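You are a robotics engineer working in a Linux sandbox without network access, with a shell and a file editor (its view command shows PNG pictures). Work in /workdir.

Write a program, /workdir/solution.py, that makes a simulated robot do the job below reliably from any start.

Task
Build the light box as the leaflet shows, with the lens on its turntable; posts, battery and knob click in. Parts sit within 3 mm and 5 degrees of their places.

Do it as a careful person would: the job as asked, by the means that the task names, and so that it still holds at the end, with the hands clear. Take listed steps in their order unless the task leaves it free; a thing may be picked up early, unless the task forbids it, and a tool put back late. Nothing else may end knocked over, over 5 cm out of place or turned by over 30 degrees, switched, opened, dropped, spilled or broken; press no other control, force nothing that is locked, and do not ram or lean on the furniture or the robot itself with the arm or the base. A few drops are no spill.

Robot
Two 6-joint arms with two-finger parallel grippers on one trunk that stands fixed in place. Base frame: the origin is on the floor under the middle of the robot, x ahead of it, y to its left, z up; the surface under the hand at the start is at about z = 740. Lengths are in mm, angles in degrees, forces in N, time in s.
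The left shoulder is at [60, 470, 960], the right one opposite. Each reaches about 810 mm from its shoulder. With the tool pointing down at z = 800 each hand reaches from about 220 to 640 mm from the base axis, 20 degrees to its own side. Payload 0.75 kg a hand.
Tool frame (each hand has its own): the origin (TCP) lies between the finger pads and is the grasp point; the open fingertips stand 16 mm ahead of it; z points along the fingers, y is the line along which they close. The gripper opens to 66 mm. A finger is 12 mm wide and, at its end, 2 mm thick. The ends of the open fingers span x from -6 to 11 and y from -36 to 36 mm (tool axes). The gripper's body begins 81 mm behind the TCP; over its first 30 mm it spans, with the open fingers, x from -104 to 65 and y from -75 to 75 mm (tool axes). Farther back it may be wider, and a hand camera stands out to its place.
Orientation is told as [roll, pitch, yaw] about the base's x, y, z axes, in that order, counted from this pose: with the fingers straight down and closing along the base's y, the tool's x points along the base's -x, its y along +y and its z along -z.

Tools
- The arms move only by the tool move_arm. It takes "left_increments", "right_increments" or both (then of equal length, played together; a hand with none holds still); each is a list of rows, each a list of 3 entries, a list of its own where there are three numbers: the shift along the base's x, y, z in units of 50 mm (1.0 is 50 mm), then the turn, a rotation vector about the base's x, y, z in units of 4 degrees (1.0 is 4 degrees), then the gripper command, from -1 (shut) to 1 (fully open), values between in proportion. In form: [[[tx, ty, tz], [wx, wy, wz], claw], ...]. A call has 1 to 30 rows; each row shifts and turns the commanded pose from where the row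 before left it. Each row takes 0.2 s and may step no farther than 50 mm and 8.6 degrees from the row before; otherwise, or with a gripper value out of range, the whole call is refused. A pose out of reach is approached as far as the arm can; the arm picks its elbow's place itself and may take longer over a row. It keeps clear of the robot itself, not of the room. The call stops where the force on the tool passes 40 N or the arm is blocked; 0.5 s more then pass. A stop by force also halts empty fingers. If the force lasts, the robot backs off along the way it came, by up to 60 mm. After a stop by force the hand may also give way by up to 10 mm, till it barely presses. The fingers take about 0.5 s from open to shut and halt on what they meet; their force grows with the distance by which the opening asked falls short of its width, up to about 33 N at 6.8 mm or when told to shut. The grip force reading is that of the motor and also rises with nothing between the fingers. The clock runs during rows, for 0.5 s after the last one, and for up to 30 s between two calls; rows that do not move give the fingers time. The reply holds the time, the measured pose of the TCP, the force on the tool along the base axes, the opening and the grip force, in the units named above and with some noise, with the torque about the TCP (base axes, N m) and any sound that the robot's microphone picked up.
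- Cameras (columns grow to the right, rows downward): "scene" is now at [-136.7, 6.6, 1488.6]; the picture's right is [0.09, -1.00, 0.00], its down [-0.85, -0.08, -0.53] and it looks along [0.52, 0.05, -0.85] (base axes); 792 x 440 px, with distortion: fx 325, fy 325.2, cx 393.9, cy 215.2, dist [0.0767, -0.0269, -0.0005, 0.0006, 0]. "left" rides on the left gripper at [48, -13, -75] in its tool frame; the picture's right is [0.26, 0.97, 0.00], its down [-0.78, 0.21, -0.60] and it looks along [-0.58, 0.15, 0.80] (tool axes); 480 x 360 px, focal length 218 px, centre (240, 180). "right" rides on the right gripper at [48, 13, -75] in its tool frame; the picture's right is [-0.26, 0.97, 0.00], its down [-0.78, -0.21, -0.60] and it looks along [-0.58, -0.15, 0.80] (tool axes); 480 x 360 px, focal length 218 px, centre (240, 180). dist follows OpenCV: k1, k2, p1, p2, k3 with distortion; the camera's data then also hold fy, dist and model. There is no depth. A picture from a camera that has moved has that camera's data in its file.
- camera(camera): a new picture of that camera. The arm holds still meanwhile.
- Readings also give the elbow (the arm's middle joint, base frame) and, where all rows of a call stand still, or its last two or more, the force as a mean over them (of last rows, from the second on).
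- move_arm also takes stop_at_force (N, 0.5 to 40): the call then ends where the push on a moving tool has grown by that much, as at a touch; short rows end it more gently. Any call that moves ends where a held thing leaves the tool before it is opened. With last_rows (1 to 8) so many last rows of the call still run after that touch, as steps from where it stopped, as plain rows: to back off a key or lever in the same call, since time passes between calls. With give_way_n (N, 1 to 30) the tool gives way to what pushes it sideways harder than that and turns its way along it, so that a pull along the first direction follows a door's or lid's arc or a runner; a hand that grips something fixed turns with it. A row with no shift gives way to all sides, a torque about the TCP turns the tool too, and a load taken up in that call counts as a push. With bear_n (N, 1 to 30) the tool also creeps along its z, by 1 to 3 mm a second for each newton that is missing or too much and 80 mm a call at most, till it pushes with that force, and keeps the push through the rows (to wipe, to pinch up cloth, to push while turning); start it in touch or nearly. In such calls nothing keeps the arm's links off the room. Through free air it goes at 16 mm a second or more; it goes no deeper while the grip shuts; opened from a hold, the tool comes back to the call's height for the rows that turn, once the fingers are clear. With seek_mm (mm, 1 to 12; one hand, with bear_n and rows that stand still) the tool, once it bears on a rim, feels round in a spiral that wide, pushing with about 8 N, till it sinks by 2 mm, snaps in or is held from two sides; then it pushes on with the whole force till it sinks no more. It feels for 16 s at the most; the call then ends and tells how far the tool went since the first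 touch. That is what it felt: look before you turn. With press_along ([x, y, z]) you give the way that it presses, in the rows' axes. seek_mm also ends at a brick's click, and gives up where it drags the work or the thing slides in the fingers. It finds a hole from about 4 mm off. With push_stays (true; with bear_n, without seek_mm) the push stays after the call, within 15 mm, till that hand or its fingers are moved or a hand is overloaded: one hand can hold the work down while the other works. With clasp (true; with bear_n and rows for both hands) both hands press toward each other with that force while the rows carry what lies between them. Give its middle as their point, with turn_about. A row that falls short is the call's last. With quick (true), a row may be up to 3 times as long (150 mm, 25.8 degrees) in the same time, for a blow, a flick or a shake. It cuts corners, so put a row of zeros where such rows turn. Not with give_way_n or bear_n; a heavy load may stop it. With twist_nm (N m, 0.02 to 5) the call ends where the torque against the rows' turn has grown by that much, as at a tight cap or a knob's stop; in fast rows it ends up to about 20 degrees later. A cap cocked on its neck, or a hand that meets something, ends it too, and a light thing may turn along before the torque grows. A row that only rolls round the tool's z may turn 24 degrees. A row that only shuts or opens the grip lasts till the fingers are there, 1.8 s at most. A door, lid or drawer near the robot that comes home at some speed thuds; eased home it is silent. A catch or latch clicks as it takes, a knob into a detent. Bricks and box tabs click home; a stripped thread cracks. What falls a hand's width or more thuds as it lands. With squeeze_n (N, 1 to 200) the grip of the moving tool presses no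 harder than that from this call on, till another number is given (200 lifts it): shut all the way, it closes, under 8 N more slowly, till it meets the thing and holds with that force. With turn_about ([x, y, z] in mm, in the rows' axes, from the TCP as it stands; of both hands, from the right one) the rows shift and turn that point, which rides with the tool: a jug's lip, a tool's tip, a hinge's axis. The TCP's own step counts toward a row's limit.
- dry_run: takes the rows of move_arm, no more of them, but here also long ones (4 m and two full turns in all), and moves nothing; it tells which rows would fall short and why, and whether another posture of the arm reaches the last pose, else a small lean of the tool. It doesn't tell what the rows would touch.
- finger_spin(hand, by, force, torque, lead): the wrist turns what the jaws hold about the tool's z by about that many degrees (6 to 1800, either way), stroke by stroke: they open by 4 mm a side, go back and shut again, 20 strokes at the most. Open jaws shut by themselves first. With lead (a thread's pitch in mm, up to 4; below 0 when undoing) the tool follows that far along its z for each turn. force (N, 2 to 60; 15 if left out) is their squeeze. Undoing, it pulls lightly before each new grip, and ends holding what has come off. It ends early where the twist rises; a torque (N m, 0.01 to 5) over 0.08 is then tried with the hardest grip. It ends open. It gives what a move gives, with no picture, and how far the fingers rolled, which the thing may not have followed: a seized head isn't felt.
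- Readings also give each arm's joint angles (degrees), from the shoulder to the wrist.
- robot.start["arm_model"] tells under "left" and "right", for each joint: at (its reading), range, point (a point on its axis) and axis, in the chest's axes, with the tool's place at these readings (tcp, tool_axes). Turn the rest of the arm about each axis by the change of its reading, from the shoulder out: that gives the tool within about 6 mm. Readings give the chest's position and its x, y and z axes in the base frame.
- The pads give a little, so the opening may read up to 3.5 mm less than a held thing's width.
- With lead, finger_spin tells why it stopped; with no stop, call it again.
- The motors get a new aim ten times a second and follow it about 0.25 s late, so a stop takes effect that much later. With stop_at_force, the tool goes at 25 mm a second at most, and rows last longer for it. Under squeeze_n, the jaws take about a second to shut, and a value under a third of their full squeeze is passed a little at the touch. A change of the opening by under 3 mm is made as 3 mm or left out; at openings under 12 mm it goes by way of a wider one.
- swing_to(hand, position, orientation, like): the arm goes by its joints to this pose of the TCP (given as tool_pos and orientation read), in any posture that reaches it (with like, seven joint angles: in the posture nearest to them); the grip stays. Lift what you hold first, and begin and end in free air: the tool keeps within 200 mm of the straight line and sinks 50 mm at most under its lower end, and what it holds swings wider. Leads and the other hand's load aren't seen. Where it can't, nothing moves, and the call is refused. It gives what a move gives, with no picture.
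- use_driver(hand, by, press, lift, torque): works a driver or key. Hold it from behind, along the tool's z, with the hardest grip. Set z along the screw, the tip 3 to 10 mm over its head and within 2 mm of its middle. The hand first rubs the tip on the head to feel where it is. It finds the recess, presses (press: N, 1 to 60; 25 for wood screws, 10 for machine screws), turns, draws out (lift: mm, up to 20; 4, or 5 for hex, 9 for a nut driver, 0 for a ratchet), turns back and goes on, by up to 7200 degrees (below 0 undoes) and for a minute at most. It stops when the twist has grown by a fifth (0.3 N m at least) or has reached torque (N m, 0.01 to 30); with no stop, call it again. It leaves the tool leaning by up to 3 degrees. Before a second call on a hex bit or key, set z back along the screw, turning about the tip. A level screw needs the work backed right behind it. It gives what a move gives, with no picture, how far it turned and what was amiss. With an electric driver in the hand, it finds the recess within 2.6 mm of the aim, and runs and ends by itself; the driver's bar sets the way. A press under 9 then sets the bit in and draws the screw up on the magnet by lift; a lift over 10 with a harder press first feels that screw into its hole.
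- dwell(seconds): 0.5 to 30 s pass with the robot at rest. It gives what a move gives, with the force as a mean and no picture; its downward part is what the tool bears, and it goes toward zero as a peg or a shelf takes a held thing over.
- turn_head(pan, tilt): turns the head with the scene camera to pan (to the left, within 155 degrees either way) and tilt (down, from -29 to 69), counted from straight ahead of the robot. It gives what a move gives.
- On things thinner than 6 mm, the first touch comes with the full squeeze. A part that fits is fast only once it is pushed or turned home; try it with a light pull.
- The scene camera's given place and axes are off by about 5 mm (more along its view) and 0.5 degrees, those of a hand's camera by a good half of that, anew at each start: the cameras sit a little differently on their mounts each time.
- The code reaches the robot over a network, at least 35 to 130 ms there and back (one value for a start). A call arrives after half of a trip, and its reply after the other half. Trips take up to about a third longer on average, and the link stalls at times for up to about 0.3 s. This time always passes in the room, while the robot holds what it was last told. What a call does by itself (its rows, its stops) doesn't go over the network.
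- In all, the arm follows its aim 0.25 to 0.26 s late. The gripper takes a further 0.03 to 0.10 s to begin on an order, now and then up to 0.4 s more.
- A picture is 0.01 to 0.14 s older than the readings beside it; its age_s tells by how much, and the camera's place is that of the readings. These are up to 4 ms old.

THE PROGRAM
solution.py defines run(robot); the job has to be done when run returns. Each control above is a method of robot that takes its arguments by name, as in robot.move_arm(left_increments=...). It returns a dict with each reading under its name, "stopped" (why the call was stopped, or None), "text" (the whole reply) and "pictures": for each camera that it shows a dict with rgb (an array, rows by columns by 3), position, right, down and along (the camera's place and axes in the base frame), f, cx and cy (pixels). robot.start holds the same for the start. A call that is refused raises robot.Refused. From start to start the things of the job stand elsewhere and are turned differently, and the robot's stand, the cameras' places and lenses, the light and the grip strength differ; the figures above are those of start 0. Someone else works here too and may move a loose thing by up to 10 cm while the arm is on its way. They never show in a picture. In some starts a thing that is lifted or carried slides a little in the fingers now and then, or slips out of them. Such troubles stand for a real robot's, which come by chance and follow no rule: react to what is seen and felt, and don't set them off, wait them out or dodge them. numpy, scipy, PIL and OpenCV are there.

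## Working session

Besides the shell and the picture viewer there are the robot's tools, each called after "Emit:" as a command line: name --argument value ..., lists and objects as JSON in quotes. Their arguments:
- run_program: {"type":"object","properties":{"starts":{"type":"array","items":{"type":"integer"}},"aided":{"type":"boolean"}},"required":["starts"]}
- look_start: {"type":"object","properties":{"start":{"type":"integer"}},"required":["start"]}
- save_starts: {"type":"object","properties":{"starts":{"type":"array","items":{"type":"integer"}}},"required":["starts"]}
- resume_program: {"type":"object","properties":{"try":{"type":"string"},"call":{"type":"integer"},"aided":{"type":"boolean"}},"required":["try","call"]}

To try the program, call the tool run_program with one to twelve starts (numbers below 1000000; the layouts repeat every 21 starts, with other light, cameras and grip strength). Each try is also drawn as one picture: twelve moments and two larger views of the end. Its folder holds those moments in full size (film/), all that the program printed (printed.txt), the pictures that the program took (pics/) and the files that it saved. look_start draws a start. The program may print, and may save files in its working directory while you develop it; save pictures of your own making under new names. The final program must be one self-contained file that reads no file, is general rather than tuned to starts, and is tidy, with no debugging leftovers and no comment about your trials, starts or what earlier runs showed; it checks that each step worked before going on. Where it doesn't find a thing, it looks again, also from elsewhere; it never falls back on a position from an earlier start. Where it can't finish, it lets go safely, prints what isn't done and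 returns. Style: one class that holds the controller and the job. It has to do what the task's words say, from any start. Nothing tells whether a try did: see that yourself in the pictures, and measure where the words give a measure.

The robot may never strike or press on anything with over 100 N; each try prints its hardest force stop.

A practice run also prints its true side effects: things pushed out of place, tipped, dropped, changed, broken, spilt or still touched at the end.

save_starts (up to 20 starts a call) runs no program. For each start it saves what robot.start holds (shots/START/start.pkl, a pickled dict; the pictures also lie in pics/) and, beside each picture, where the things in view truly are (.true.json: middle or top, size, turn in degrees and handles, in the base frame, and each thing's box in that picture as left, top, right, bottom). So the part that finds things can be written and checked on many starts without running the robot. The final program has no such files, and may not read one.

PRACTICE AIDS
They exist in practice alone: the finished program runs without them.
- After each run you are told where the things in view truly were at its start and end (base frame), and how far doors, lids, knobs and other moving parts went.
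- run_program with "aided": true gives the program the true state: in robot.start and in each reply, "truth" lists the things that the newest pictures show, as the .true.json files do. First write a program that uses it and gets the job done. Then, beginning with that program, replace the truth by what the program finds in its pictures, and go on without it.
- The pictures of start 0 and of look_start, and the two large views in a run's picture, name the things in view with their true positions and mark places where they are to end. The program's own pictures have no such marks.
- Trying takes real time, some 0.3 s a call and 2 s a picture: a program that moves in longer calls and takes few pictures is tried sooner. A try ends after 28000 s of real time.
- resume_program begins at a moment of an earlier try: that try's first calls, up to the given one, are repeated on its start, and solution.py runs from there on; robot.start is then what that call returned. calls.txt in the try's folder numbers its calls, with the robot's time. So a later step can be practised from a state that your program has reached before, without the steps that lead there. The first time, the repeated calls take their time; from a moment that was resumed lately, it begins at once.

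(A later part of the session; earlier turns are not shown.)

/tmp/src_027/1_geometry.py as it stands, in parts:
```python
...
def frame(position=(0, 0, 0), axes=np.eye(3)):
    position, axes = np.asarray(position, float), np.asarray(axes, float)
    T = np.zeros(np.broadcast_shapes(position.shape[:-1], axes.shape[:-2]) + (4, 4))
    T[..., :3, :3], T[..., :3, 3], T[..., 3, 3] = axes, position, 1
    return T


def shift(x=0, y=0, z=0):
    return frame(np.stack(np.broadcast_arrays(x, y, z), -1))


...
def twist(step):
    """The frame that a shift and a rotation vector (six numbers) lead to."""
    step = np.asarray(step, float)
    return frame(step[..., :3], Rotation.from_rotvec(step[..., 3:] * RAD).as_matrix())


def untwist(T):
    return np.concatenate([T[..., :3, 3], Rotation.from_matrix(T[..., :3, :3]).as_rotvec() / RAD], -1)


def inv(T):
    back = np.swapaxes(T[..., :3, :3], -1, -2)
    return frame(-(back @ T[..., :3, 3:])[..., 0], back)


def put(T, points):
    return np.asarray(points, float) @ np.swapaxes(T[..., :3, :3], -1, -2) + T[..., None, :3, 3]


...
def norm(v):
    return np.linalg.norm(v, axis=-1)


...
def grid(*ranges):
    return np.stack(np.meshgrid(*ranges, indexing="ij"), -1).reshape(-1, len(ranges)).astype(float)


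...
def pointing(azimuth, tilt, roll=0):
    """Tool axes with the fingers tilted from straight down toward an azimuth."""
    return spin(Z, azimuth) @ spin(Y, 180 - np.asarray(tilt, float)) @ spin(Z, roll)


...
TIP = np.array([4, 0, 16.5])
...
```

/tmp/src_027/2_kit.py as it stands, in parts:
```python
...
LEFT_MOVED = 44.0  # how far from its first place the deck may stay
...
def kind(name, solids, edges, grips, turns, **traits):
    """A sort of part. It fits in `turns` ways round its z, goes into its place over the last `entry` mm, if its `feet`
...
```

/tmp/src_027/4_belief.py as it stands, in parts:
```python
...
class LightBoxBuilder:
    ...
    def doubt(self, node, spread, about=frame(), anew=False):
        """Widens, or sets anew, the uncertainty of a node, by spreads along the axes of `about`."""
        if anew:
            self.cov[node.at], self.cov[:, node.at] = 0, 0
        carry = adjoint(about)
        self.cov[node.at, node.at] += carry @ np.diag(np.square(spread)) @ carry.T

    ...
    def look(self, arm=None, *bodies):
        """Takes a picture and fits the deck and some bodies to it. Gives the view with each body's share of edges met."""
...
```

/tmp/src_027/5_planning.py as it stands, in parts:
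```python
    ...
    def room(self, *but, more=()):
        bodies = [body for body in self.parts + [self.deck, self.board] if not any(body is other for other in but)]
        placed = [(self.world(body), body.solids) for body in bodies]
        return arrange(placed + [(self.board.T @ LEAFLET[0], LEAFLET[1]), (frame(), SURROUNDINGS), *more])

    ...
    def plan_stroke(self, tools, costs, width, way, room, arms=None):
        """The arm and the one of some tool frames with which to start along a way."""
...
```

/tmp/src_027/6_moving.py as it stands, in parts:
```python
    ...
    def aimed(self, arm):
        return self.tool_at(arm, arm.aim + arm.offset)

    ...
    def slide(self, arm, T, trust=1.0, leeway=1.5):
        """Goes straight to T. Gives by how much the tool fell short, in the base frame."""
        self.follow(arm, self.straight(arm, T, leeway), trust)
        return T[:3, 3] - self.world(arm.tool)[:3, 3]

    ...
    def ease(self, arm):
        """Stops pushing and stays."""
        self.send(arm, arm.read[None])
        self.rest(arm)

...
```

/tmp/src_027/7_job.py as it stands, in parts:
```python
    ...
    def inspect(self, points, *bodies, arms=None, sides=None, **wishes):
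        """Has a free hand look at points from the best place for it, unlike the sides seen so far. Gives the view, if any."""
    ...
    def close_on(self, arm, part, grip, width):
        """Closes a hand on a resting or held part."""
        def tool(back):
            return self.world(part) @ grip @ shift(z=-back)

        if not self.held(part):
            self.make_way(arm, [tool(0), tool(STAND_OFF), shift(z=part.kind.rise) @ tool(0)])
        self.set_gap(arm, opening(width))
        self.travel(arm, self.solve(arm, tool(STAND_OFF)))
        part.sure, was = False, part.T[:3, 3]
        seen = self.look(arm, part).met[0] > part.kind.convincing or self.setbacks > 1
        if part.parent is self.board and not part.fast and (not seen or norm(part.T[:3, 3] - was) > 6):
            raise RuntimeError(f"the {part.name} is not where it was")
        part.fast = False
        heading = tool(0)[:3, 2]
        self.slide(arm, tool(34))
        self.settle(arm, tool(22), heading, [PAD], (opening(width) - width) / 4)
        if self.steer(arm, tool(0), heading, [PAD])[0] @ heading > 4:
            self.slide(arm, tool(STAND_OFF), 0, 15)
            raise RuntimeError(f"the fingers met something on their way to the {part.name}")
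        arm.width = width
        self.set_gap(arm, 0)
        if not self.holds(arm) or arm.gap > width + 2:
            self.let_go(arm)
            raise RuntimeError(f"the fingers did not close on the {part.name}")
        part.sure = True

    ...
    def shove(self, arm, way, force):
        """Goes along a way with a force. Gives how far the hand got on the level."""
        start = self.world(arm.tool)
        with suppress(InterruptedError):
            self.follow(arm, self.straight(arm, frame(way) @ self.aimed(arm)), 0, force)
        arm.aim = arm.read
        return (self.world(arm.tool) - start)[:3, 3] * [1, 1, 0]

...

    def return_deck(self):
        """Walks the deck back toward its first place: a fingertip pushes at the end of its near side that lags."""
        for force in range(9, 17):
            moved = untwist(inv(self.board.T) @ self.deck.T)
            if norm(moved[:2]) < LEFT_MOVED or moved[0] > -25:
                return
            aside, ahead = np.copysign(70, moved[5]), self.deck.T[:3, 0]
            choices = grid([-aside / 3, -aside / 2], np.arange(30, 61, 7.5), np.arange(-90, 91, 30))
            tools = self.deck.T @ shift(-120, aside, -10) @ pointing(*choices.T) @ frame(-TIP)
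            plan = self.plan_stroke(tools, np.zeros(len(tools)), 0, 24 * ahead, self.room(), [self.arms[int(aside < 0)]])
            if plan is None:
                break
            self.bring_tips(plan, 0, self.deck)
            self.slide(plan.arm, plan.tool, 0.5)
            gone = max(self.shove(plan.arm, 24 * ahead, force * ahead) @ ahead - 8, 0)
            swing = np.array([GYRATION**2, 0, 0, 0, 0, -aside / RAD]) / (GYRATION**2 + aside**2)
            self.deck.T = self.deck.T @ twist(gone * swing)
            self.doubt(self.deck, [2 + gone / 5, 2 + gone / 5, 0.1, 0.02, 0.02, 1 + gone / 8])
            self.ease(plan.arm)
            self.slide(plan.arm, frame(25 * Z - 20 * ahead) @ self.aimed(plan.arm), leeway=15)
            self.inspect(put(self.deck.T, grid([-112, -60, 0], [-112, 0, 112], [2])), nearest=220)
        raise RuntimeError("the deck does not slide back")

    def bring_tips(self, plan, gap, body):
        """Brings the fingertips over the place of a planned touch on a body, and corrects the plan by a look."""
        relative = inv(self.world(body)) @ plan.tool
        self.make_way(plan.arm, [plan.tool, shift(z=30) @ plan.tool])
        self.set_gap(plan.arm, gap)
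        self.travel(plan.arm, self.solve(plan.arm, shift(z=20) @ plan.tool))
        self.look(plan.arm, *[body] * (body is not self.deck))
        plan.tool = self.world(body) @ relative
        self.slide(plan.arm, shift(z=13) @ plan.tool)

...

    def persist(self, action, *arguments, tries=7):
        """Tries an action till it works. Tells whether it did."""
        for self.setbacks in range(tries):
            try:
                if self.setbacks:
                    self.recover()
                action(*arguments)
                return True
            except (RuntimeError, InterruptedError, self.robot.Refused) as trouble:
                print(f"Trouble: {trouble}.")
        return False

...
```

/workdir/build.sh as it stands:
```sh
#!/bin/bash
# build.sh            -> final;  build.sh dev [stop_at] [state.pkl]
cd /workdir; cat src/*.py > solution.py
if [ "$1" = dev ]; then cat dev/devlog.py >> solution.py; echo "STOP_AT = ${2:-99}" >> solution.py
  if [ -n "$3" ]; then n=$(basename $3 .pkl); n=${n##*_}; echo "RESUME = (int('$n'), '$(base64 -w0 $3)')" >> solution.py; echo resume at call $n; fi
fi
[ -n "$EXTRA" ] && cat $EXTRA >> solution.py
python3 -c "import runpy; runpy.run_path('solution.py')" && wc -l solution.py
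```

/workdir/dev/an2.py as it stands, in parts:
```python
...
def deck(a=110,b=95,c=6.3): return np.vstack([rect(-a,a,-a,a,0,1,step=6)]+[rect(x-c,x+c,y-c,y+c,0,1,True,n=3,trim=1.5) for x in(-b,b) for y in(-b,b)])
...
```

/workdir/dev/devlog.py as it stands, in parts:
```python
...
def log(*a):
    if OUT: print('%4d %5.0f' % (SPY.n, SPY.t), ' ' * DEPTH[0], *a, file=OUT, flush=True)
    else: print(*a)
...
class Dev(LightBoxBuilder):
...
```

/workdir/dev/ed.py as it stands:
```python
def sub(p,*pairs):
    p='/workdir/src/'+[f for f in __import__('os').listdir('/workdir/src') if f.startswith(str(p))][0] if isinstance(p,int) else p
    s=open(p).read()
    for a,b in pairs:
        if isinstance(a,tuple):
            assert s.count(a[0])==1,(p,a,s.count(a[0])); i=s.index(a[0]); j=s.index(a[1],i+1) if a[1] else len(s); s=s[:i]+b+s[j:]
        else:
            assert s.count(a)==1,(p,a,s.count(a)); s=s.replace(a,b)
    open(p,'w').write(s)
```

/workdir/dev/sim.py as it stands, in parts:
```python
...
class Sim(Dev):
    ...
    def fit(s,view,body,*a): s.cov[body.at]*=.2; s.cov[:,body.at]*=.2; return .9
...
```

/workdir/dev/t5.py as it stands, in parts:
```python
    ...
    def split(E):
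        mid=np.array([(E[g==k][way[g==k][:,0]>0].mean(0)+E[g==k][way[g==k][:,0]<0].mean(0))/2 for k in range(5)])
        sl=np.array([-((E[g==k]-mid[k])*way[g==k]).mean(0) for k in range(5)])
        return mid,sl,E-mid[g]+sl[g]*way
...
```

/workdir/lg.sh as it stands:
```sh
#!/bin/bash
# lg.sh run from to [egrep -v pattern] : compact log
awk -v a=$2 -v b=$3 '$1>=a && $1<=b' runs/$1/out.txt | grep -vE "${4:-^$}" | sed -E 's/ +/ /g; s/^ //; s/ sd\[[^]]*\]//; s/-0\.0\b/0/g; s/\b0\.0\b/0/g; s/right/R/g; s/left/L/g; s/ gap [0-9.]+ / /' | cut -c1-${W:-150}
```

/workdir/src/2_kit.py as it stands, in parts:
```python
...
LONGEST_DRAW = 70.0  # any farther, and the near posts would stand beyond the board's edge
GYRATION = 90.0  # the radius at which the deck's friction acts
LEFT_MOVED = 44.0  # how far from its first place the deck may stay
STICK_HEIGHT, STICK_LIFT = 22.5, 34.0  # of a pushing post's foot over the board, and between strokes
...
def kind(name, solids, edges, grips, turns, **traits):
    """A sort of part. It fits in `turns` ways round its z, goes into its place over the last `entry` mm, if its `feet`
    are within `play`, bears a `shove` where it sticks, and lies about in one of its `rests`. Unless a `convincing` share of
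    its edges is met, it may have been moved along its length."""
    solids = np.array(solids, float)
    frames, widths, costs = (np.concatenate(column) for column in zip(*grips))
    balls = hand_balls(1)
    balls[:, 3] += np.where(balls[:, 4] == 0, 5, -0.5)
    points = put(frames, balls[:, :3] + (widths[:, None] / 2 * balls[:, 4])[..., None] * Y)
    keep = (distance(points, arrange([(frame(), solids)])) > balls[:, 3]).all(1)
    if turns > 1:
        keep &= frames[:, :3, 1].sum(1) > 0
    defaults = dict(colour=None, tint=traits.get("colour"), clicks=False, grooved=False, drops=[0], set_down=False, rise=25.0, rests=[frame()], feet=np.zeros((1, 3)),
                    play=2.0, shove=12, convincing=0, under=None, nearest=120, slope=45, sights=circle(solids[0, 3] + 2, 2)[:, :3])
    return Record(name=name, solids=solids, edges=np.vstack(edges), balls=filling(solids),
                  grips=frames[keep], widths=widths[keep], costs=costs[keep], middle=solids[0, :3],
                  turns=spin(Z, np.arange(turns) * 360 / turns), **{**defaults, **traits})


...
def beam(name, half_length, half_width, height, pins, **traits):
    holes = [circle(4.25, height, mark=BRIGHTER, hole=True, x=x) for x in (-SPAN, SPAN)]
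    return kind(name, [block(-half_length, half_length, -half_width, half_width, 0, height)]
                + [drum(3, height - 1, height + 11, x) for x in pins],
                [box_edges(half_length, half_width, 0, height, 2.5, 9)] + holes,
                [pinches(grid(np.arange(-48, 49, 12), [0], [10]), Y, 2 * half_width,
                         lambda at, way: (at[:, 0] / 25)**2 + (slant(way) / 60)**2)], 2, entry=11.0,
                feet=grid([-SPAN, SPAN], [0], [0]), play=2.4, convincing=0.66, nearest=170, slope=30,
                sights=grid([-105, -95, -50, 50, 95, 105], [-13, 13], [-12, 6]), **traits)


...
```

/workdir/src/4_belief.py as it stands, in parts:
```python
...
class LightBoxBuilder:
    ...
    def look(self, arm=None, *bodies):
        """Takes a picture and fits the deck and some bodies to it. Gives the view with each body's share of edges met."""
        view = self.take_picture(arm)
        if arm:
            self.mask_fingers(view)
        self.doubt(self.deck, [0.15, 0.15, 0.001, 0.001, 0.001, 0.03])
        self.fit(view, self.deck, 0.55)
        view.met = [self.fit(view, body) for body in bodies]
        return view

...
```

```bash
cd /workdir; grep -c 'Trouble:' runs/027_*/out.txt | tr '\n' ' '; echo; grep -H 'Trouble:' runs/027_*/out.txt | sed 's/runs.027_start//; s/.out.txt//' | cut -c1-110; sed -n '/^def dump_state/,$p' dev/devlog.py | cut -c1-220; W=170 ./lg.sh 027_start156 668 742 " way | gap |deck n"
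```

```text
runs/027_start148/out.txt:1 runs/027_start149/out.txt:2 runs/027_start151/out.txt:4 runs/027_start153/out.txt:1 runs/027_start154/out.txt:1 runs/027_start156/out.txt:9 runs/027_start160/out.txt:0 runs/027_start161/out.txt:2 runs/027_start163/out.txt:0 runs/027_start165/out.txt:2 runs/027_start166/out.txt:2 runs/027_start177/out.txt:1 
148:Trouble: the diffuser did not come up.
149:Trouble: the lens is not home.
149:Trouble: the knob is out of reach.
151:Trouble: the lens is not home.
151:Trouble: the left arm was stopped: stopped in row 4 (left hand): the held thing left the tool; the command
151:Trouble: the diffuser did not come up.
151:Trouble: the rail is not where it was.
153:Trouble: the rail has slipped out.
154:Trouble: the rail is not where it was.
156:Trouble: the lens is not home.
156:Trouble: the lens is not home.
156:Trouble: the rail is not where it was.
156:Trouble: the rail can't be brought to its place.
156:Trouble: the fingers met something on their way to the rail.
156:Trouble: the rail is not where it was.
156:Trouble: the rail is not where it was.
156:Trouble: the light bar is not home.
156:Trouble: the light bar is not where it was.
161:Trouble: the battery has slipped out.
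161:Trouble: the right arm was stopped: stopped in row 6 (right hand): the held thing left the tool; the comma
165:Trouble: the lens is not home.
165:Trouble: the light bar can't be brought to its place.
166:Trouble: the lens is not home.
166:Trouble: the lens is not home.
177:Trouble: the deck does not slide back.
def dump_state(b):
    ids = {id(v): k for k, v in SHARED.items()}
    f = io.BytesIO(); p = pickle.Pickler(f); p.persistent_id = lambda o: ids.get(id(o))
    p.dump({k: v for k, v in vars(b).items() if k != 'robot'}); return zlib.compress(f.getvalue(), 1)
def load_state(b, data):
    u = pickle.Unpickler(io.BytesIO(zlib.decompress(data))); u.persistent_load = SHARED.get; vars(b).update(u.load())
def fm(v, n=1): return '[' + ' '.join('%.*f' % (n, x) for x in np.ravel(v)) + ']'
TRUE_NAMES = {'turntable': 'turntable', 'lens': 'red ringed lens', 'knob': 'dimmer knob', 'battery': 'lamp battery', 'post': 'grooved post', 'backdrop': 'backdrop panel', 'diffuser': 'diffuser panel', 'rail': 'top rail',
class Spy:
    def __init__(s, r, n=0): s.r, s.n, s.start, s.t, s.truth, s.Refused = r, n, r.start, 0, None, r.Refused
    def __getattr__(s, name):
        def call(**k):
            out = getattr(s.r, name)(**k); s.n += 1; s.t = out.get('t', s.t); s.last = out
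            if name == 'camera': s.truth = out.get('truth')
            else: s.reply = out
            if out.get('stopped') or out.get('heard'): log('!!', str(out.get('stopped') or '')[:110], out.get('heard') or '')
            if time.time() - T0 > 60 * MINUTES or s.n > 1300: log('GUARD'); raise SystemExit
            return out
        return call
T0 = time.time(); MINUTES = 150; OUT = None; SPY = None; DEPTH = [0]
def log(*a):
    if OUT: print('%4d %5.0f' % (SPY.n, SPY.t), ' ' * DEPTH[0], *a, file=OUT, flush=True)
    else: print(*a)
def overlay(view):
    im = cv2.resize((255 * (np.clip(view.image, 0, 255) / 255)**0.7).astype(np.uint8)[..., ::-1], None, fx=2, fy=2, interpolation=cv2.INTER_CUBIC)
    im = np.ascontiguousarray(im)
    edge = cv2.morphologyEx(cv2.resize(view.free, None, fx=2, fy=2, interpolation=cv2.INTER_NEAREST), cv2.MORPH_GRADIENT, np.ones((2, 2))) > 0
    im[edge] = (255, 120, 0)
    for pix, col in getattr(view, 'dots', []):
        for p in pix: cv2.circle(im, tuple(np.round((p + .5) * 2 - .5).astype(int).tolist()), 1, col, -1)
    return im[::-1, ::-1] if view.arm else im
class Dev(LightBoxBuilder):
    def take_picture(s, arm=None):
        view = super().take_picture(arm); view.n = s.robot.n; view.dots = []
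        if OUT: open('st/%03d.pkl' % view.n, 'wb').write(dump_state(s))
        return view
    def match(s, view, body, T, cov):
        m = super().match(view, body, T, cov); m.T, m.prior = T, cov; MATCHES.append(m); return m
    def fit(s, view, body, *a):
        MATCHES.clear(); met = super().fit(view, body, *a); m = next((m for m in MATCHES if m.met == met), MATCHES[0])
        if m.met:
            e = s.edges_in_view(view, body, m.T @ twist(m.step)); chi = m.step @ np.linalg.solve(m.prior, m.step)
            view.dots.append((project(view, put(m.T @ twist(m.step), e[:, :3])), (0, 255, 0) if met else (0, 0, 255)))
            if OUT: cv2.imwrite('ov/%03d.jpg' % view.n, overlay(view))
            t = ''
            if s.robot.truth and body.name in TRUE_NAMES:
                c = put(s.world(body), [body.kind.middle])[0]; T = [x for x in s.robot.truth if x['name'] == TRUE_NAMES[body.name]]
                D = [x for x in s.robot.truth if x['name'] == 'light box deck']
                if D: s.bias = put(inv(s.deck.T), [[0, 0, 0]])[0] * 0; s.true_deck = frame(D[0]['centre']) @ spin(Z, D[0]["yaw"] + 90) @ shift(0, 22.5, 6)
                if T and hasattr(s, 'true_deck'):
                    c = put(s.true_deck @ inv(s.deck.T), [c])[0] - [0, 0, 6.75 * (body.kind is TURNTABLE)]
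                    x = min(T, key=lambda x: norm(x['centre'] - c)); t = 'err' + fm(c - x['centre']) + ' t%s' % x.get('tilt')
            log('fit', view.camera.name, body.name, 'n%d met%.2f%s%s chi%.0f' % (len(e), m.met, '' if met else ' REJECT', ' BOLD(%.2f)' % MATCHES[0].met if m is not MATCHES[0] else '', chi), fm(m.step), 'sd' + fm(np.sqrt
        elif body is not s.deck: log('fit', view.camera.name, body.name, 'UNSEEN')
        return met
    def send(s, arm, orders):
        before = arm.order, arm.read; out = super().send(arm, orders)
        if OUT: pickle.dump((s.robot.n, s.robot.t, arm.side, before, np.array(orders), arm.read, s.robot.reply[arm.name + '_contact_force'], arm.load and arm.load.name, sys._getframe(1).f_code.co_name, sys._getframe(2).f
        return out
    def steer(s, arm, T, heading, points, trust=0.):
        out = super().steer(arm, T, heading, points, trust)
        log("steer", arm.name, "err", fm(put(s.world(arm.tool), points) - put(T, points)), 'F', fm(s.robot.reply[arm.name + '_contact_force'], 0), s.where(arm)); return out
    def shove(s, arm, way, force):
        T = s.world(arm.tool); out = super().shove(arm, way, force)
        log('shove', fm(way), 'gone', fm((s.world(arm.tool) - T)[:3, 3]), 'F', fm(s.robot.reply[arm.name + '_contact_force'], 0), 'deck', fm(untwist(inv(s.board.T) @ s.deck.T))); return out
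    def push(s, arm, part, plan):
        def pose(): f = s.footing(part)[0]; return fm([f[0, 3], f[1, 3], (np.arctan2(f[1, 0], f[0, 0]) / RAD + 90) % 180 - 90], 0)
        a, b = (put(part.T @ T, [[0, 0, 0]])[0, :2] for T in (plan.start, plan.end)); log('> push', arm.name, part.name, 'at', pose(), 'stick', fm(a, 0), fm(b, 0))
        super().push(arm, part, plan); log('  expected', pose())
    def detect(s, view, sort, spots):
        T, m = super().detect(view, sort, spots)
        log('detect', sort.name, '%.2f' % m, '' if T is None else fm(put(T, [sort.middle])) + ' yaw%.0f' % (np.arctan2(T[1, 0], T[0, 0]) / RAD)); return T, m
    def detect_post(s, view, spots):
        T, m = super().detect_post(view, spots)
        log('detect post %.2f' % m, '' if T is None else fm(put(T, [POST.middle])) + ' axis' + fm(T[:3, 2], 2)); return T, m
    def slide(s, arm, T, trust=1.0, leeway=1.5):
        e = super().slide(arm, T, trust, leeway); r = s.robot.reply
        log('slide', arm.name, fm(T[:3, 3]), 'short', fm(e), 'F', fm(r[arm.name + '_contact_force'], 0), 'gap', arm.gap, s.where(arm)); return e
    def where(s, arm):
        if not arm.load: return ''
        return 'feet' + fm(put(inv(s.deck.T) @ s.world(arm.load), arm.load.kind.feet))
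    def way_to(s, arm, goal, margins):
        p = super().way_to(arm, goal, margins); log('way', arm.name, 'PARK' if goal is PARKED else fm(goal, 0), None if p is None else len(p)); return p
    def set_gap(s, arm, gap):
        n = s.robot.n; super().set_gap(arm, gap)
        if s.robot.n > n: log('gap', arm.name, gap, '->', arm.gap)
    def bear_down(s, arm, T, force):
        out = super().bear_down(arm, T, force); r = s.robot.reply
        log('bear', force, s.where(arm), 'F', fm(r[arm.name + '_contact_force'], 0), 'gap', arm.gap)
        return out
    def uncertainty(s, part):
        u = super().uncertainty(part)
        if getattr(s, 'told', None) != u: log('uncertainty %.2f' % u)
        s.told = u; return u
    def turn_battery(s, view, part):
        T = part.T; super().turn_battery(view, part); log('battery turn', fm(untwist(inv(T) @ part.T)[3:], 0), 'top yaw %.0f' % (np.arctan2(part.T[1, 2], part.T[0, 2]) / RAD), [x['yaw'] for x in s.robot.truth or [] if 'b
    def measure(s, part):
        super().measure(part); place = min((p for k, p in STEPS if k is part.kind), key=lambda p: norm((p - part.T)[:3, 3]))
        log('MEASURED', part.name, fm(s.miss(part, place)[0]), 'sure', part.sure, 'clicked', s.clicked)
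    def persist(s, action, *a, **k):
        ok = super().persist(action, *a, **k)
        if not ok: log('## GAVE UP', getattr(action, '__name__', ''))
        if not ok and action == s.step and any(a[0] is x for x in (KNOB, BATTERY, LENS, BACKDROP, DIFFUSER, BAR)) and GO_ON:
            s.persist(s.empty_hands, tries=2); s.skipped = getattr(s, 'skipped', []) + [a[1]]; return not any(arm.load for arm in s.arms)
        return ok
    def survey(s):
        if RESUME: return
        super().survey()
        for a in s.arms: log('calib', a.name, fm(a.offset), fm(untwist(a.flange.T)), fm(untwist(inv(camera_mount(a.side)) @ a.camera.T), 2))
        log('deck', fm(untwist(s.deck.T)))
    def step(s, sort, place):
        if any(p is place for p in getattr(s, 'skipped', [])): return
        k = [p is place for _, p in STEPS].index(True)
        if k >= STOP_AT: raise SystemExit
        if k not in ONLY.get(tuple(s.robot.start['left_tool_pos']), [k]): return
        log('=====', k, sort.name, 'deck', fm(untwist(s.deck.T)))
        if OUT: open('st/step%02d_%03d.pkl' % (k, s.robot.n), 'wb').write(dump_state(s))
        return super().step(sort, place)
def traced(name):
    f = getattr(Dev, name)
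    def g(s, *a, **k):
        d = []
        for x in a:
            if isinstance(x, Record):
                d.append(getattr(x, 'name', ''))
                if hasattr(x, 'cost'): d.append('cost%.1f' % x.cost)
                if hasattr(x, 'grip'): d.append('pad' + fm(put(x.grip, [PAD]), 0) + ' way' + fm(x.grip[:3, 2], 2))
            elif name == 'insert' and x is a[-1] and x: d.append('drop%s' % x)
        log('>', name, *d); DEPTH[0] += 1
        try: return f(s, *a, **k)
        except (RuntimeError, InterruptedError) as e:
            if not hasattr(e, 'told'): e.told = 1; log('## TROUBLE', e)
            raise
        finally: DEPTH[0] -= 1
    setattr(Dev, name, g)
for _n in 'change_grip calibrate take_stock search examine pick hand_over set_down rake put_back draw_deck return_deck press_top insert review abandon recover empty_hands'.split():
    if hasattr(Dev, _n): traced(_n)
MATCHES = []; GO_ON = True; RESUME = None; STOP_AT = 99; ONLY = {}
def run(robot):
    global OUT, SPY
    os.makedirs('st', exist_ok=True); os.makedirs('ov', exist_ok=True)
    OUT = open('out.txt', 'w'); globals()['print'] = lambda *a, file=None, **k: __import__('builtins').print(*a, file=file or OUT, flush=True); SPY = Spy(robot); b = Dev(SPY)
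    if RESUME: SPY.n = RESUME[0]; load_state(b, base64.b64decode(RESUME[1]))
    try: b.build()
    except SystemExit: pass
    except Exception: log('EXC', traceback.format_exc())
    log('END'); open('st/end_%03d.pkl' % SPY.n, 'wb').write(dump_state(b))
668 1189 ===== 11 rail deck [426.0 -62.0 767.5 -0.1 0.1 2.9]
668 1189 > examine rail
670 1193 detect rail 0.61 [67.5 -207.5 -16.0] yaw0
670 1193 fit R rail n111 met0.92 chi4 [-7.4 2.7 -0.5 -0.1 0 0] err[-0.4 -1.1 -5.1] t0
670 1193 > examine rail
672 1195 detect rail 0.62 [69.0 -257.0 -16.0] yaw0
672 1195 fit R rail n105 met0.92 chi5 [-8.6 2.3 -0.2 -0.1 0.1 0] err[-0.7 -1.0 -5.1] t0
672 1195 > pick cost5.2 pad[-24 0 10] way[0.38 -0.00 -0.92]
676 1206 fit R rail n70 met0.13 REJECT chi4 [0.7 0.3 1.2 0 -0.3 -0.1] err[-0.4 48.9 -5.1] t0
676 1206 ## TROUBLE the rail is not where it was
676 1206 > recover
676 1206 ===== 11 rail deck [426.3 -61.9 767.4 -0.1 0.1 2.9]
676 1206 > examine rail
679 1210 detect rail 0.54 [39.6 -228.9 -16.0] yaw0
679 1210 fit R rail n108 met0.84 BOLD(0.45) chi22 [21.3 -26.4 -0.5 0 0 0.1] err[-0.7 -1.3 -5.2] t0
679 1210 > recover
679 1210 ===== 11 rail deck [426.3 -61.9 767.4 -0.1 0.1 2.9]
679 1210 > examine rail
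681 1214 detect rail 0.72 [50.2 -230.8 -16.0] yaw0
681 1214 fit R rail n76 met0.78 BOLD(0.67) chi13 [10.5 -24.2 0 0 0 0.2] err[-0.7 -0.9 -5.0] t0
681 1214 > pick cost6.9 pad[-12 -0 10] way[0.38 -0.00 -0.92]
684 1219 fit R rail n58 met1.00 chi1 [0 0.5 0 0 0 -0.1] err[-0.8 -0.7 -5.0] t0
686 1221 steer R err [-0.5 1.1 -1.1] F [-5 -2 1] 
687 1222 steer R err [1.0 5.1 10.4] F [-16 -4 20] 
688 1224 > recover
688 1224 ===== 11 rail deck [426.3 -62.0 767.4 -0.1 0.1 2.9]
688 1224 > examine rail
691 1228 detect rail 0.54 [39.5 -231.9 -16.0] yaw5
691 1228 fit R rail n59 met0.92 BOLD(0.41) chi18 [17.7 -24.5 0.2 0 0 -5.2] err[-2.1 -0.7 -5.0] t0
691 1228 > pick cost6.0 pad[-24 -0 10] way[0.38 -0.00 -0.92]
694 1232 fit R rail n61 met1.00 chi0 [0.1 0.1 0.2 0 0 0.1] err[-0.8 -0.7 -5.1] t0
696 1235 steer R err [1.7 0 -1.0] F [-4 -2 2] 
697 1236 steer R err [1.2 -3.1 2.0] F [-6 -3 7] 
700 1239 fit R rail n38 met0.75 chi0 [0 -0.1 -0.3 0 0.1 -0.3] err[-0.5 -1.1 -6.2] t1
700 1239 > insert R
703 1248 fit R rail n40 met0.80 chi0 [0.3 0 -0.1 0.2 0 0.1] err[1.7 0.1 -5.9] t0
703 1248 uncertainty 2.53
707 1258 fit L post n137 met0.78 chi1 [0.1 -0.3 0 0 0 -0.1] err[-0.1 -1.2 2.0] t0
707 1258 fit L post n173 met0.87 chi2 [0.4 0.2 -0.2 0 0 -0.2] err[1.1 -1.3 2.1] t0
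707 1258 fit L post n125 met0.72 chi1 [0.3 0 -0.1 0 0 0] err[0.8 0 2.0] t0
707 1258 fit L post n102 met0.76 chi0 [0.1 -0.1 0.1 0 0 0] err[-0.4 0 2.2] t0
707 1258 fit L rail n90 met0.89 chi2 [0.8 -0.5 0.7 0.1 0.1 0] err[1.4 -0.3 -5.2] t0
707 1258 uncertainty 0.57
709 1260 fit L rail n86 met0.86 chi0 [-0.1 0 -0.1 0 0 0] err[1.0 -0.4 -5.2] t0
710 1262 steer R err [-0.9 -0.7 2.1 -0.9 -0.5 1.5] F [-5 -8 -3] feet[-95.9 94.3 162.1 94.1 94.5 161.5]
711 1263 steer R err [0.5 2.9 7.6 0.4 3.5 7.7] F [1 1 1] feet[-94.4 97.9 157.1 95.6 98.4 157.2]
712 1264 steer R err [-0.5 -1.2 -5.0 -0.6 -0.9 -7.0] F [7 13 1] feet[-95.6 93.8 144.5 94.4 94.1 142.5]
713 1265 steer R err [-0.2 -0.6 1.9 -0.3 0.4 0.8] F [5 10 5] feet[-95.2 94.4 140.9 94.8 95.4 139.8]
714 1265 fit L rail n81 met0.84 chi0 [-0.2 -0.3 0.3 -0.1 -0.1 -0.2] err[1.5 0.1 -5.4] t1
715 1266 steer R err [-0.2 -0.6 2.4 -0.3 -0.1 2.8] F [3 7 6] feet[-95.3 94.4 140.4 94.7 94.9 140.8]
717 1267 fit L rail n81 met0.88 chi0 [-0.4 -0.3 -0.5 -0.1 0.6 -0.1] err[1.2 -1.0 -5.8] t0
721 1271 fit L rail n122 met0.76 chi1 [-0.7 -0.3 0.2 -0.2 0.4 0.1] err[1.2 -0.8 -5.8] t0
722 1271 fit R rail n61 met0.69 chi2 [0.3 -0.3 0.2 0.1 -0.3 0.3] err[1.4 -0.9 -5.7] t0
722 1271 MEASURED rail [0.6 0.3 0.4] sure True clicked False
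722 1271 ===== 12 rail deck [426.7 -61.8 767.5 -0.1 0.1 2.8]
722 1271 > pick cost2.3 pad[-0 0 10] way[-0.00 0.00 -1.00]
724 1276 fit R rail n53 met0.04 REJECT chi0 [-0.2 0 0 0 0 0] err[62.8 -29.8 -5.0] t0
724 1276 ## TROUBLE the rail is not where it was
724 1276 > recover
724 1276 ===== 12 rail deck [426.7 -61.8 767.5 -0.1 0.1 2.8]
724 1276 > examine rail
727 1280 detect rail 0.52 [38.1 -230.5 -16.0] yaw178
727 1280 fit R rail n55 met0.74 chi1 [0 -4.4 -0.3 0.1 0 1.7] err[42.1 -1.4 -5.1] t0
727 1280 > pick cost2.4 pad[-12 -0 10] way[0.00 -0.00 -1.00]
730 1285 fit R rail n52 met0.50 chi0 [-0.4 0 0.2 0 0 0] err[42.6 -1.4 -5.1] t0
730 1285 ## TROUBLE the rail is not where it was
730 1285 > recover
730 1285 ===== 12 rail deck [426.7 -61.8 767.4 -0.1 0.1 2.8]
730 1285 > examine rail
733 1289 detect rail 0.56 [16.1 -226.3 -16.0] yaw0
733 1289 fit R rail n55 met0.95 chi25 [-19.8 -0.4 -0.6 0 0.4 -0.1] err[1.0 -1.6 -5.2] t0
733 1289 > pick cost2.3 pad[0 0 10] way[-0.00 0.00 -1.00]
736 1294 fit R rail n54 met1.00 chi1 [-0.5 0.4 0.1 0 0.1 0] err[0.5 -1.5 -5.2] t0
738 1296 steer R err [-1.0 0.7 -0.5] F [1 1 1] 
739 1297 steer R err [0 -0.3 -0.5] F [1 1 2] 
742 1300 fit R rail n39 met0.97 chi1 [0.5 0 -0.2 0 0.3 -0.5] err[1.9 -1.4 -6.2] t0
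742 1300 > insert R
```

```bash
cd /workdir; W=190 ./lg.sh 027_start148 468 498 " way |deck n"; echo; W=190 ./lg.sh 027_start151 424 446 " way |deck n"; echo;  W=190 ./lg.sh 027_start151 536 562 " way |deck n"; echo; W=190 ./lg.sh 027_start156 815 845 " way |deck n"
```

```text
469 799 gap R 19.0 -> 18.9
470 801 slide R [405.3 -113.6 924.5] short [-0.8 1.2 -3.3] F [3 4 -2] 
470 801 ===== 10 diffuser deck [455.8 -15.9 768.4 -0.1 -0.1 0.7]
470 801 > pick cost1.1 pad[-0 -0 125] way[0.38 0.00 -0.92]
471 803 gap L 19.0 -> 19.3
473 806 fit L diffuser n68 met0.92 chi0 [0 0.2 0 0 0 -0.1] err[0.6 0.1 0.6] t0
474 808 slide L [538.1 245.4 915.4] short [0.4 0.1 -1.7] F [-5 2 -0] 
475 809 steer L err [0.2 -0.2 -1.5] F [-5 3 0] 
476 810 steer L err [-0.1 0.8 -0.3] F [-5 2 1] 
477 811 gap L 0 -> 2.0
478 814 !! stopped in row 6 (L hand): the held thing L the tool; the commanded pose is now the measured one 
478 814 > abandon L
480 815 gap L 19.0 -> 19.0
481 817 slide L [533.1 247.4 973.0] short [0 0.1 0.7] F [2 -3 -2] 
481 817 ## TROUBLE the diffuser did not come up
481 817 > recover
481 817 ===== 10 diffuser deck [455.8 -15.9 768.4 -0.1 -0.1 0.7]
481 817 > examine diffuser
483 821 gap L 66.0 -> 65.9
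484 821 fit L diffuser n108 met0.84 chi1 [0.2 -1.4 1.2 -1.9 0.4 -0.1] err[0.2 -1.1 0.7] t1
484 821 > pick cost1.3 pad[12 0 125] way[0.38 0.00 -0.92]
485 823 gap L 19.0 -> 19.0
487 826 fit L diffuser n55 met0.89 chi0 [0.1 0.4 -0.2 0.1 -0.1 0] err[0.3 -0.9 0.5] t1
488 828 slide L [551.3 249.3 916.3] short [-0.9 0 -0.1] F [-4 3 0] 
489 829 steer L err [0.1 -1.0 0.5] F [-4 2 -0] 
490 830 steer L err [-0.2 -0.9 -0.1] F [1 -0 1] 
491 831 gap L 0 -> 2.0
492 836 slide L [564.0 248.4 1034.8] short [1.4 -1.6 1.4] F [-6 3 -3] feet[9.6 261.3 132.6 183.6 259.0 130.3]
493 836 fit L diffuser n26 met0.67 chi0 [2.4 0 -0.9 0 -1.1 0.1] err[3.1 0.8 0] t2
493 836 > insert L
495 839 fit L diffuser n26 met0.78 chi0 [-2.5 0.1 -0.3 0 1.1 0.1] err[1.6 0.3 0.3] t0
495 839 uncertainty 3.31
497 846 gap R 66.0 -> 65.7
498 846 fit R post n82 met0.60 chi3 [-0.3 0.9 -0.3 0 0 0.1] err[0.4 0.2 1.9] t0
498 846 fit R post n181 met0.77 chi1 [0.4 0.4 -0.2 0 0 -0.1] err[0 0.1 2.2] t0
498 846 fit R post n179 met0.89 chi2 [-0.7 0 -0.4 0 0.1 -0.1] err[0.2 -1.3 2.2] t0
498 846 fit R post n24 met0.92 chi0 [0.1 -0.1 0 0 0 0] err[-0.2 -1.4 1.9] t0
498 846 fit R diffuser n100 met0.94 chi1 [-2.4 0.1 0.7 0.1 0 0.1] err[-1.8 -0.5 1.4] t0
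498 846 uncertainty 1.09

424 774 steer L err [1.0 0.3 0.5] F [3 -2 0] feet[-94.0 95.3 -13.7]
425 775 bear 14 feet[-94.3 96.4 -15.9] F [-3 4 21] gap 19.3
426 776 !! snap
426 776 bear 22 feet[-94.0 96.6 -16.9] F [-3 3 24] gap 19.3
428 778 gap L 36.0 -> 36.3
429 780 slide L [358.8 108.2 920.1] short [0 -1.3 2.2] F [-4 6 -1] 
429 780 ===== 8 backdrop deck [455.3 35.6 769.0 0 -0.1 1.2]
429 780 > pick cost4.9 pad[-12 -0 125] way[0.79 -0.00 -0.61]
430 782 gap L 19.0 -> 19.7
431 785 !! stopped in row 4 (L hand): the held thing L the tool; the commanded pose is now the measured one 
431 785 ## TROUBLE the L arm was stopped: stopped in row 4 (L hand): the held thing L the tool; the commanded pose is now the measured one
431 785 > recover
431 785 ===== 8 backdrop deck [455.3 35.6 769.0 0 -0.1 1.2]
431 785 > pick cost5.1 pad[-12 -0 125] way[0.79 -0.00 -0.61]
433 790 fit L backdrop n81 met1.00 chi1 [0 -0.8 -0.5 -0.1 0 -0.1] err[1.3 0.1 0.3] t0
434 792 slide L [500.5 233.1 898.2] short [0.4 0.2 -1.0] F [-4 1 1] 
435 793 steer L err [0.3 -0.7 -0.2] F [-3 2 2] 
436 794 steer L err [0.4 0.8 0.1] F [-4 2 1] 
437 795 gap L 0 -> 2.0
438 799 slide L [527.6 232.9 1027.5] short [-1.0 -1.4 -0.6] F [-0 -0 -3] feet[10.2 197.1 131.4 184.2 194.4 130.6]
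439 799 fit L backdrop n39 met1.00 chi0 [0 -0.6 0 -0.2 0.1 0] err[1.0 -0.5 -1.0] t1
439 799 > insert L
442 812 fit L backdrop n39 met0.95 chi0 [0.6 0 -0.1 0 -0.2 0.1] err[0.3 -0.3 -0.8] t0
442 812 uncertainty 3.92
445 825 fit R post n114 met0.90 chi1 [-0.3 0.1 -0.4 0 0.1 -0.1] err[0.2 0.2 2.0] t0
445 825 fit R post n77 met0.86 chi1 [0 0.2 0 -0.1 0 0] err[-1.0 0.2 2.0] t0
445 825 fit R post UNSEEN
445 825 fit R post n33 met0.73 chi0 [0.1 -0.1 0 0 0 0] err[-1.1 -0.2 2.0] t0
445 825 fit R backdrop n34 met0.97 chi2 [-3.5 -0.4 1.2 -0.1 0.5 0] err[-0.2 3.1 0.8] t0
445 825 uncertainty 1.64

536 978 gap L 19.0 -> 18.8
539 986 fit L diffuser n69 met0.94 chi0 [0.3 -0.3 0.1 -0.1 0.1 0] err[-0.7 0.4 0.6] t0
540 988 slide L [547.4 293.0 918.3] short [-1.0 1.1 0.5] F [1 0 2] 
541 989 steer L err [-0.5 -0.5 -0.5] F [-2 0 2] 
542 990 steer L err [-0.4 -0.4 1.9] F [1 -0 2] 
543 991 gap L 0 -> 2.0
544 994 !! stopped in row 6 (L hand): the held thing L the tool; the commanded pose is now the measured one 
544 994 > abandon L
546 995 gap L 19.0 -> 19.0
547 997 slide L [545.6 293.4 978.7] short [0.5 -0.6 1.7] F [1 -0 -4] 
547 997 ## TROUBLE the diffuser did not come up
547 997 > recover
547 997 ===== 10 diffuser deck [456.4 36.5 769.1 0 -0.1 0.7]
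547 997 > examine diffuser
549 1000 gap L 66.0 -> 65.9
550 1000 fit L diffuser n63 met0.98 chi1 [0.2 1.4 0.3 -1.5 -0.2 -0.1] err[-1.9 1.6 0.7] t2
550 1000 > pick cost1.0 pad[-12 0 125] way[0.26 -0.00 -0.97]
551 1002 gap L 19.0 -> 19.2
553 1004 fit L diffuser n64 met0.92 chi0 [0.8 -0.4 0 -0.1 0.2 0] err[-1.0 1.4 0.6] t2
554 1006 slide L [530.3 298.7 917.7] short [0 0.1 1.3] F [-4 2 -0] 
555 1007 steer L err [0.3 -0.6 -0.2] F [-3 2 1] 
556 1008 steer L err [-1.9 -0.8 -1.9] F [0 -1 2] 
557 1009 gap L 0 -> 2.0
558 1013 slide L [539.0 297.8 1035.0] short [1.5 0.4 -0.8] F [-0 -1 -4] feet[10.1 256.0 134.5 184.1 253.7 133.9]
559 1013 fit L diffuser n26 met0.81 chi0 [1.8 0.1 0 0 -0.8 0.1] err[0.1 0.2 0.6] t2
559 1013 > insert L
561 1017 fit L diffuser n29 met0.89 chi0 [1.2 0.1 0.1 0 -0.6 -0.1] err[0.4 0.8 0.4] t1
561 1017 uncertainty 4.68

815 1396 fit L light bar n104 met0.73 chi1 [-0.1 0 -0.1 -0.1 0 0] err[0.1 -0.9 0.4] t2
816 1398 steer R err [0.7 -0.2 1.8 0.3 -0.2 0.5] F [9 6 -0] feet[50.7 94.8 173.8 50.3 -95.2 172.5]
817 1399 steer R err [0.4 0.4 3.0 -0.2 0.4 1.1] F [6 4 0] feet[50.4 95.4 164.5 49.8 -94.6 162.6]
818 1400 steer R err [-0.8 -0.4 -1.7 -1.0 -0.4 -3.2] F [8 5 -0] feet[49.1 94.7 156.8 48.9 -95.3 155.2]
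819 1400 fit L light bar n105 met0.70 chi0 [-0.1 -0.2 -0.1 0 0 0.2] err[0.1 -1.1 0.5] t2
820 1401 steer R err [-1.6 0.1 2.5 -1.0 0.2 -0.3] F [8 5 3] feet[48.4 95.2 153.5 49.0 -94.8 150.7]
821 1401 fit L light bar n104 met0.60 chi1 [0.3 0.2 0 0 -1.1 -0.2] err[0 -0.9 -0.5] t0
822 1403 steer R err [-0.5 0.5 2.6 -0.7 0.4 2.0] F [5 2 6] feet[49.5 95.5 152.6 49.4 -94.5 152.0]
824 1403 fit L light bar n103 met0.59 chi0 [-0.1 -0.1 -0.5 0.1 -0.5 -0.1] err[0.4 -1.2 -0.6] t0
826 1406 gap R 38.0 -> 38.1
827 1408 slide R [476.2 -76.0 976.5] short [0.1 -0.6 -3.3] F [-0 1 -3] 
828 1408 fit L light bar n105 met0.60 chi0 [-0.4 -0.6 -0.3 0.1 -0.1 -0.1] err[0.6 -1.4 -0.8] t0
829 1408 fit R light bar n58 met0.95 chi4 [-0.1 0.8 0.3 0.1 0.1 0] err[0.6 -1.4 -0.6] t0
829 1408 MEASURED light bar [0.7 -0.1 0.1] sure True clicked False
829 1408 ===== 14 light bar deck [426.4 -61.3 767.5 -0.1 0.1 2.7]
829 1408 > pick cost2.4 pad[-12 0 10] way[-0.00 0.00 -1.00]
831 1414 fit R light bar n51 met0.92 chi10 [6.9 0.6 -0.7 1.7 2.0 0] err[5.0 -3.5 -3.3] t0
831 1414 ## TROUBLE the light bar is not where it was
831 1414 > recover
831 1414 ===== 14 light bar deck [426.3 -61.3 767.5 -0.1 0.1 2.7]
831 1414 > examine light bar
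833 1422 gap R 66.0 -> 66.0
834 1422 detect light bar 0.88 [-0.8 -411.3 -23.5] yaw148
834 1422 fit R light bar n86 met0.78 chi9 [-0.5 0 -3.2 -6.3 0.1 -0.5] err[1.5 1.1 -4.0] t0
834 1422 > pick cost4.1 pad[12 0 10] way[-0.13 0.00 -0.99]
835 1424 gap R 38.0 -> 38.1
837 1431 fit R light bar n60 met0.95 BOLD(0.72) chi2 [-3.7 1.3 1.2 1.3 3.1 -0.3] err[3.5 -1.8 -3.5] t0
838 1433 slide R [477.1 -477.0 794.4] short [1.9 1.3 1.4] F [2 -0 1] 
839 1434 steer R err [-0.1 0.1 0.5] F [-4 1 1] 
840 1435 steer R err [0.8 1.8 0.1] F [-4 -1 2] 
841 1436 gap R 0 -> 21.1
842 1438 slide R [484.2 -474.5 786.2] short [-0.7 -1.7 -0.2] F [0 1 -4] feet[124.9 -470.6 -1.0 -30.7 -361.5 0.2]
843 1438 fit R light bar n49 met0.82 chi3 [0.1 0.4 2.8 -0.1 -0.8 0.3] err[2.5 -3.1 -2.4] t10
843 1438 > insert R
```

```bash
cd /workdir/dev; sed -n '780,783p' ../runs/027_start163/calls.txt | cut -c1-160; ls ../runs/027_start163/st | grep -E '^7[78]'; python3 - <<'E'
from ed import sub
sub(7,(("    def return_deck(self):","    def bring_tips"),
'''    def return_deck(self):
        """Slides the deck back toward its first place with a fingertip, a little harder each time. It swings toward the
        end of its near side that is pushed, so the end away from the racks is preferred."""
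        for force in range(11, 21):
            moved = untwist(inv(self.board.T) @ self.deck.T)
            if norm(moved[:2]) < LEFT_MOVED or moved[0] > -25:
                return
            way, ahead = np.sign(moved[5] - 10), self.deck.T[:3, 0]
            choices = grid([-23 * way, -35 * way], np.arange(30, 61, 7.5), np.arange(-90, 91, 30))
            tools = self.deck.T @ shift(-120, ASIDE * way, -10) @ pointing(*choices.T) @ frame(-TIP)
            plan = self.plan_stroke(tools, np.zeros(len(tools)), 0, 24 * ahead, self.room(), [self.arms[int(way < 0)]])
            if plan is None:
                break
            self.bring_tips(plan, 0, self.deck)
            self.slide(plan.arm, plan.tool, 0.5)
            gone = max(self.shove(plan.arm, 24 * ahead, force * ahead) @ ahead - 8, 0)
            self.deck.T = self.deck.T @ twist(gone * np.array([0.75, 0.3 * way, 0, 0, 0, -0.28 * way]))
            self.doubt(self.deck, [2 + gone / 6, 2 + gone / 4, 0.1, 0.02, 0.02, 1 + gone / 10])
            self.ease(plan.arm)
            self.slide(plan.arm, frame(25 * Z - 20 * ahead) @ self.aimed(plan.arm), leeway=15)
            self.find_deck_again()
        raise RuntimeError("the deck does not slide back")

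    def find_deck_again(self):
        sides = []
        for _ in range(4):
            view = self.inspect(put(self.deck.T, grid([-112, -60, 0], [-112, 0, 112], [2])), sides=sides, nearest=220)
            if view and view.deck_met > 0.8:
                return

'''),
("self.look(arm, part).met[0] > part.kind.convincing or self.setbacks > 1","self.look(arm, part).met[0] > part.kind.convincing or self.setbacks > part.kind.patience"),
("def persist(self, action, *arguments, tries=7):","def persist(self, action, *arguments, tries=9):"))
sub(4,("        self.fit(view, self.deck, 0.55)\n        view.met","        view.deck_met = self.fit(view, self.deck, 0.55)\n        view.met"))
sub(2,("GYRATION = 90.0  # the radius at which the deck's friction acts\n","ASIDE = 70.0  # how far from the middle of its near side the deck is pushed\n"),
("play=2.4, convincing=0.66,","play=2.4, convincing=0.66, patience=4,"),
("shove=12, convincing=0,","shove=12, convincing=0, patience=1,"),
("""its edges is met, it may have been moved along its length.""","""its edges is met, it may have been moved along its length; that doubt lasts for `patience` setbacks."""))
E
sed -n '/    def build(self)/,$p' ../src/7_job.py; grep -n "def look" -A12 sim.py | head -40
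```

```text
780 1377.9 s move_arm
781 1378.0 s camera
782 1385.7 s move_arm
783 1390.1 s move_arm
771.pkl
775.pkl
776.pkl
779.pkl
781.pkl
787.pkl
    def build(self):
        if self.persist(self.survey, tries=2):
            for _ in range(2):
                if not all(self.built(place) or self.persist(self.step, sort, place) for sort, place in STEPS):
                    break
                self.persist(self.review, tries=2)
                if all(self.built(place) for _, place in STEPS):
                    break
            self.persist(self.empty_hands, tries=2)
            self.persist(self.return_deck, tries=2)
            self.persist(self.park, *self.arms, tries=2)
        undone = [sort.name for sort, place in STEPS if not self.built(place)]
        print("Not done: " + ", ".join(undone) + "." if undone else "The light box is built.")


def run(robot):
    LightBoxBuilder(robot).build()
```

```bash
cd /workdir/dev; python3 - <<'E'
from ed import sub
sub(7,('''    def return_deck(self):''','''    def deck_is_back(self):
        moved = (inv(self.board.T) @ self.deck.T)[:2, 3]
        return norm(moved) < LEFT_MOVED or moved[0] > -25

    def return_deck(self):'''),
('''            moved = untwist(inv(self.board.T) @ self.deck.T)
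            if norm(moved[:2]) < LEFT_MOVED or moved[0] > -25:
                return
            way, ahead = np.sign(moved[5] - 10), self.deck.T[:3, 0]
''','''            way, ahead = np.sign(untwist(inv(self.board.T) @ self.deck.T)[5] - 10), self.deck.T[:3, 0]
'''),
('''            self.find_deck_again()
''','''            self.find_deck_again()
            if self.deck_is_back():
                return
'''),
('''            self.persist(self.return_deck, tries=2)
''','''            if not self.deck_is_back():
                self.persist(self.return_deck, tries=2)
                self.persist(self.review, tries=2)
'''))
E
cat > /tmp/tr.py <<'E'
_tp = Dev.take_picture
def _tp2(s, arm=None):
    v = _tp(s, arm)
    if s.robot.truth: log('TRUTH:', ' '.join('%s %d,%d,%d' % ({'red ringed lens':'lens','top rail':'rail','light bar':'bar','grooved post':'post','dimmer knob':'knob','lamp battery':'battery','backdrop panel':'backdrop','diffuser panel':'diffuser'}.get(x['name'], x['name'].split()[-1]), *x['centre']) for x in s.robot.truth if 'plug' not in x['name'] and 'board' not in x['name']))
    return v
Dev.take_picture = _tp2
MINUTES = 40
E
cd ..; EXTRA=/tmp/tr.py ./build.sh dev 99 runs/027_start163/st/781.pkl
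```

```text
resume at call 781
2480 solution.py
```

```bash
cd /workdir/dev; python3 - <<'E'
from ed import sub
sub(7,('''            self.find_deck_again()
            if self.deck_is_back():
                return
''','''            self.find_deck_again()
'''),('''        for force in range(11, 21):
''','''        for force in range(11, 22):
            if self.deck_is_back():
                return
'''))
E
cd ..; EXTRA=/tmp/tr.py ./build.sh dev 99 runs/027_start163/st/781.pkl
```

```text
resume at call 781
2480 solution.py
```

Emit:
resume_program --try "027_start163" --call 781 --aided true

```text
start 163: the program ran to its end; ended at 1379 s after 1 calls; force stops 0; side effects: none; picture: runs/028_start163/film.png
truly, at the start (base frame, mm): backdrop panel middle [600.0, 185.0, 819.0], turned 0.0 degrees; diffuser panel middle [600.0, 245.0, 819.0], turned 0.0 degrees; diffuser panel middle [600.0, 305.0, 819.0], turned 0.0 degrees; turntable middle [362.0, -71.0, 756.0], turned -167.0 degrees; red ringed lens middle [417.0, -325.0, 771.0], turned 118.0 degrees; top rail middle [600.0, -220.0, 759.0], turned -90.0 degrees; light bar middle [600.0, -325.0, 754.0], turned 0.0 degrees; top rail middle [600.0, -270.0, 759.0], turned -90.0 degrees; light bar middle [642.0, -402.0, 754.0], turned -23.0 degrees; grooved post middle [435.0, 150.0, 833.0], turned -90.0 degrees; grooved post middle [435.0, 210.0, 833.0], turned -90.0 degrees; grooved post middle [435.0, 270.0, 833.0], turned -90.0 degrees; grooved post middle [435.0, 330.0, 833.0], turned -90.0 degrees; lamp battery middle [697.0, -132.0, 761.0], turned 90.0 degrees; dimmer knob middle [687.0, 92.0, 757.0], turned -148.0 degrees; light box deck middle [540.0, -38.0, 764.0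], turned -90.0 degrees
truly, at the end (base frame, mm): backdrop panel middle [572.0, -4.0, 838.0], turned -84.0 degrees; diffuser panel middle [469.0, 80.0, 838.0], turned 6.0 degrees; diffuser panel middle [488.0, -108.0, 838.0], turned -174.0 degrees; turntable middle [478.0, -15.0, 782.0], turned -121.0 degrees; red ringed lens middle [479.0, -14.0, 817.0], turned -176.0 degrees; top rail middle [488.0, -109.0, 922.0], turned -84.0 degrees; light bar middle [529.0, -8.0, 929.0], turned 95.0 degrees; top rail middle [469.0, 81.0, 922.0], turned -84.0 degrees; light bar middle [430.0, -17.0, 929.0], turned 96.0 degrees; grooved post middle [583.0, -99.0, 838.0], turned 6.0 degrees; grooved post middle [374.0, 70.0, 838.0], turned 6.0 degrees; grooved post middle [394.0, -119.0, 838.0], turned -85.0 degrees; grooved post middle [563.0, 90.0, 838.0], turned 5.0 degrees; lamp battery middle [529.0, -143.0, 788.0], turned -85.0 degrees; dimmer knob middle [480.0, -149.0, 779.0], turned -179.0 degrees; light box deck middle [481.0, -37.0, 764.0], turned -84.0 degrees
```

```bash
cd /workdir; cat runs/028_start163/out.txt | cut -c1-200 | tail -30
```

```text
 781     0  > review
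 781     0   way right [80 36 93 -95 68 -136] 2
 782  1379   GUARD
 782  1379  END
```

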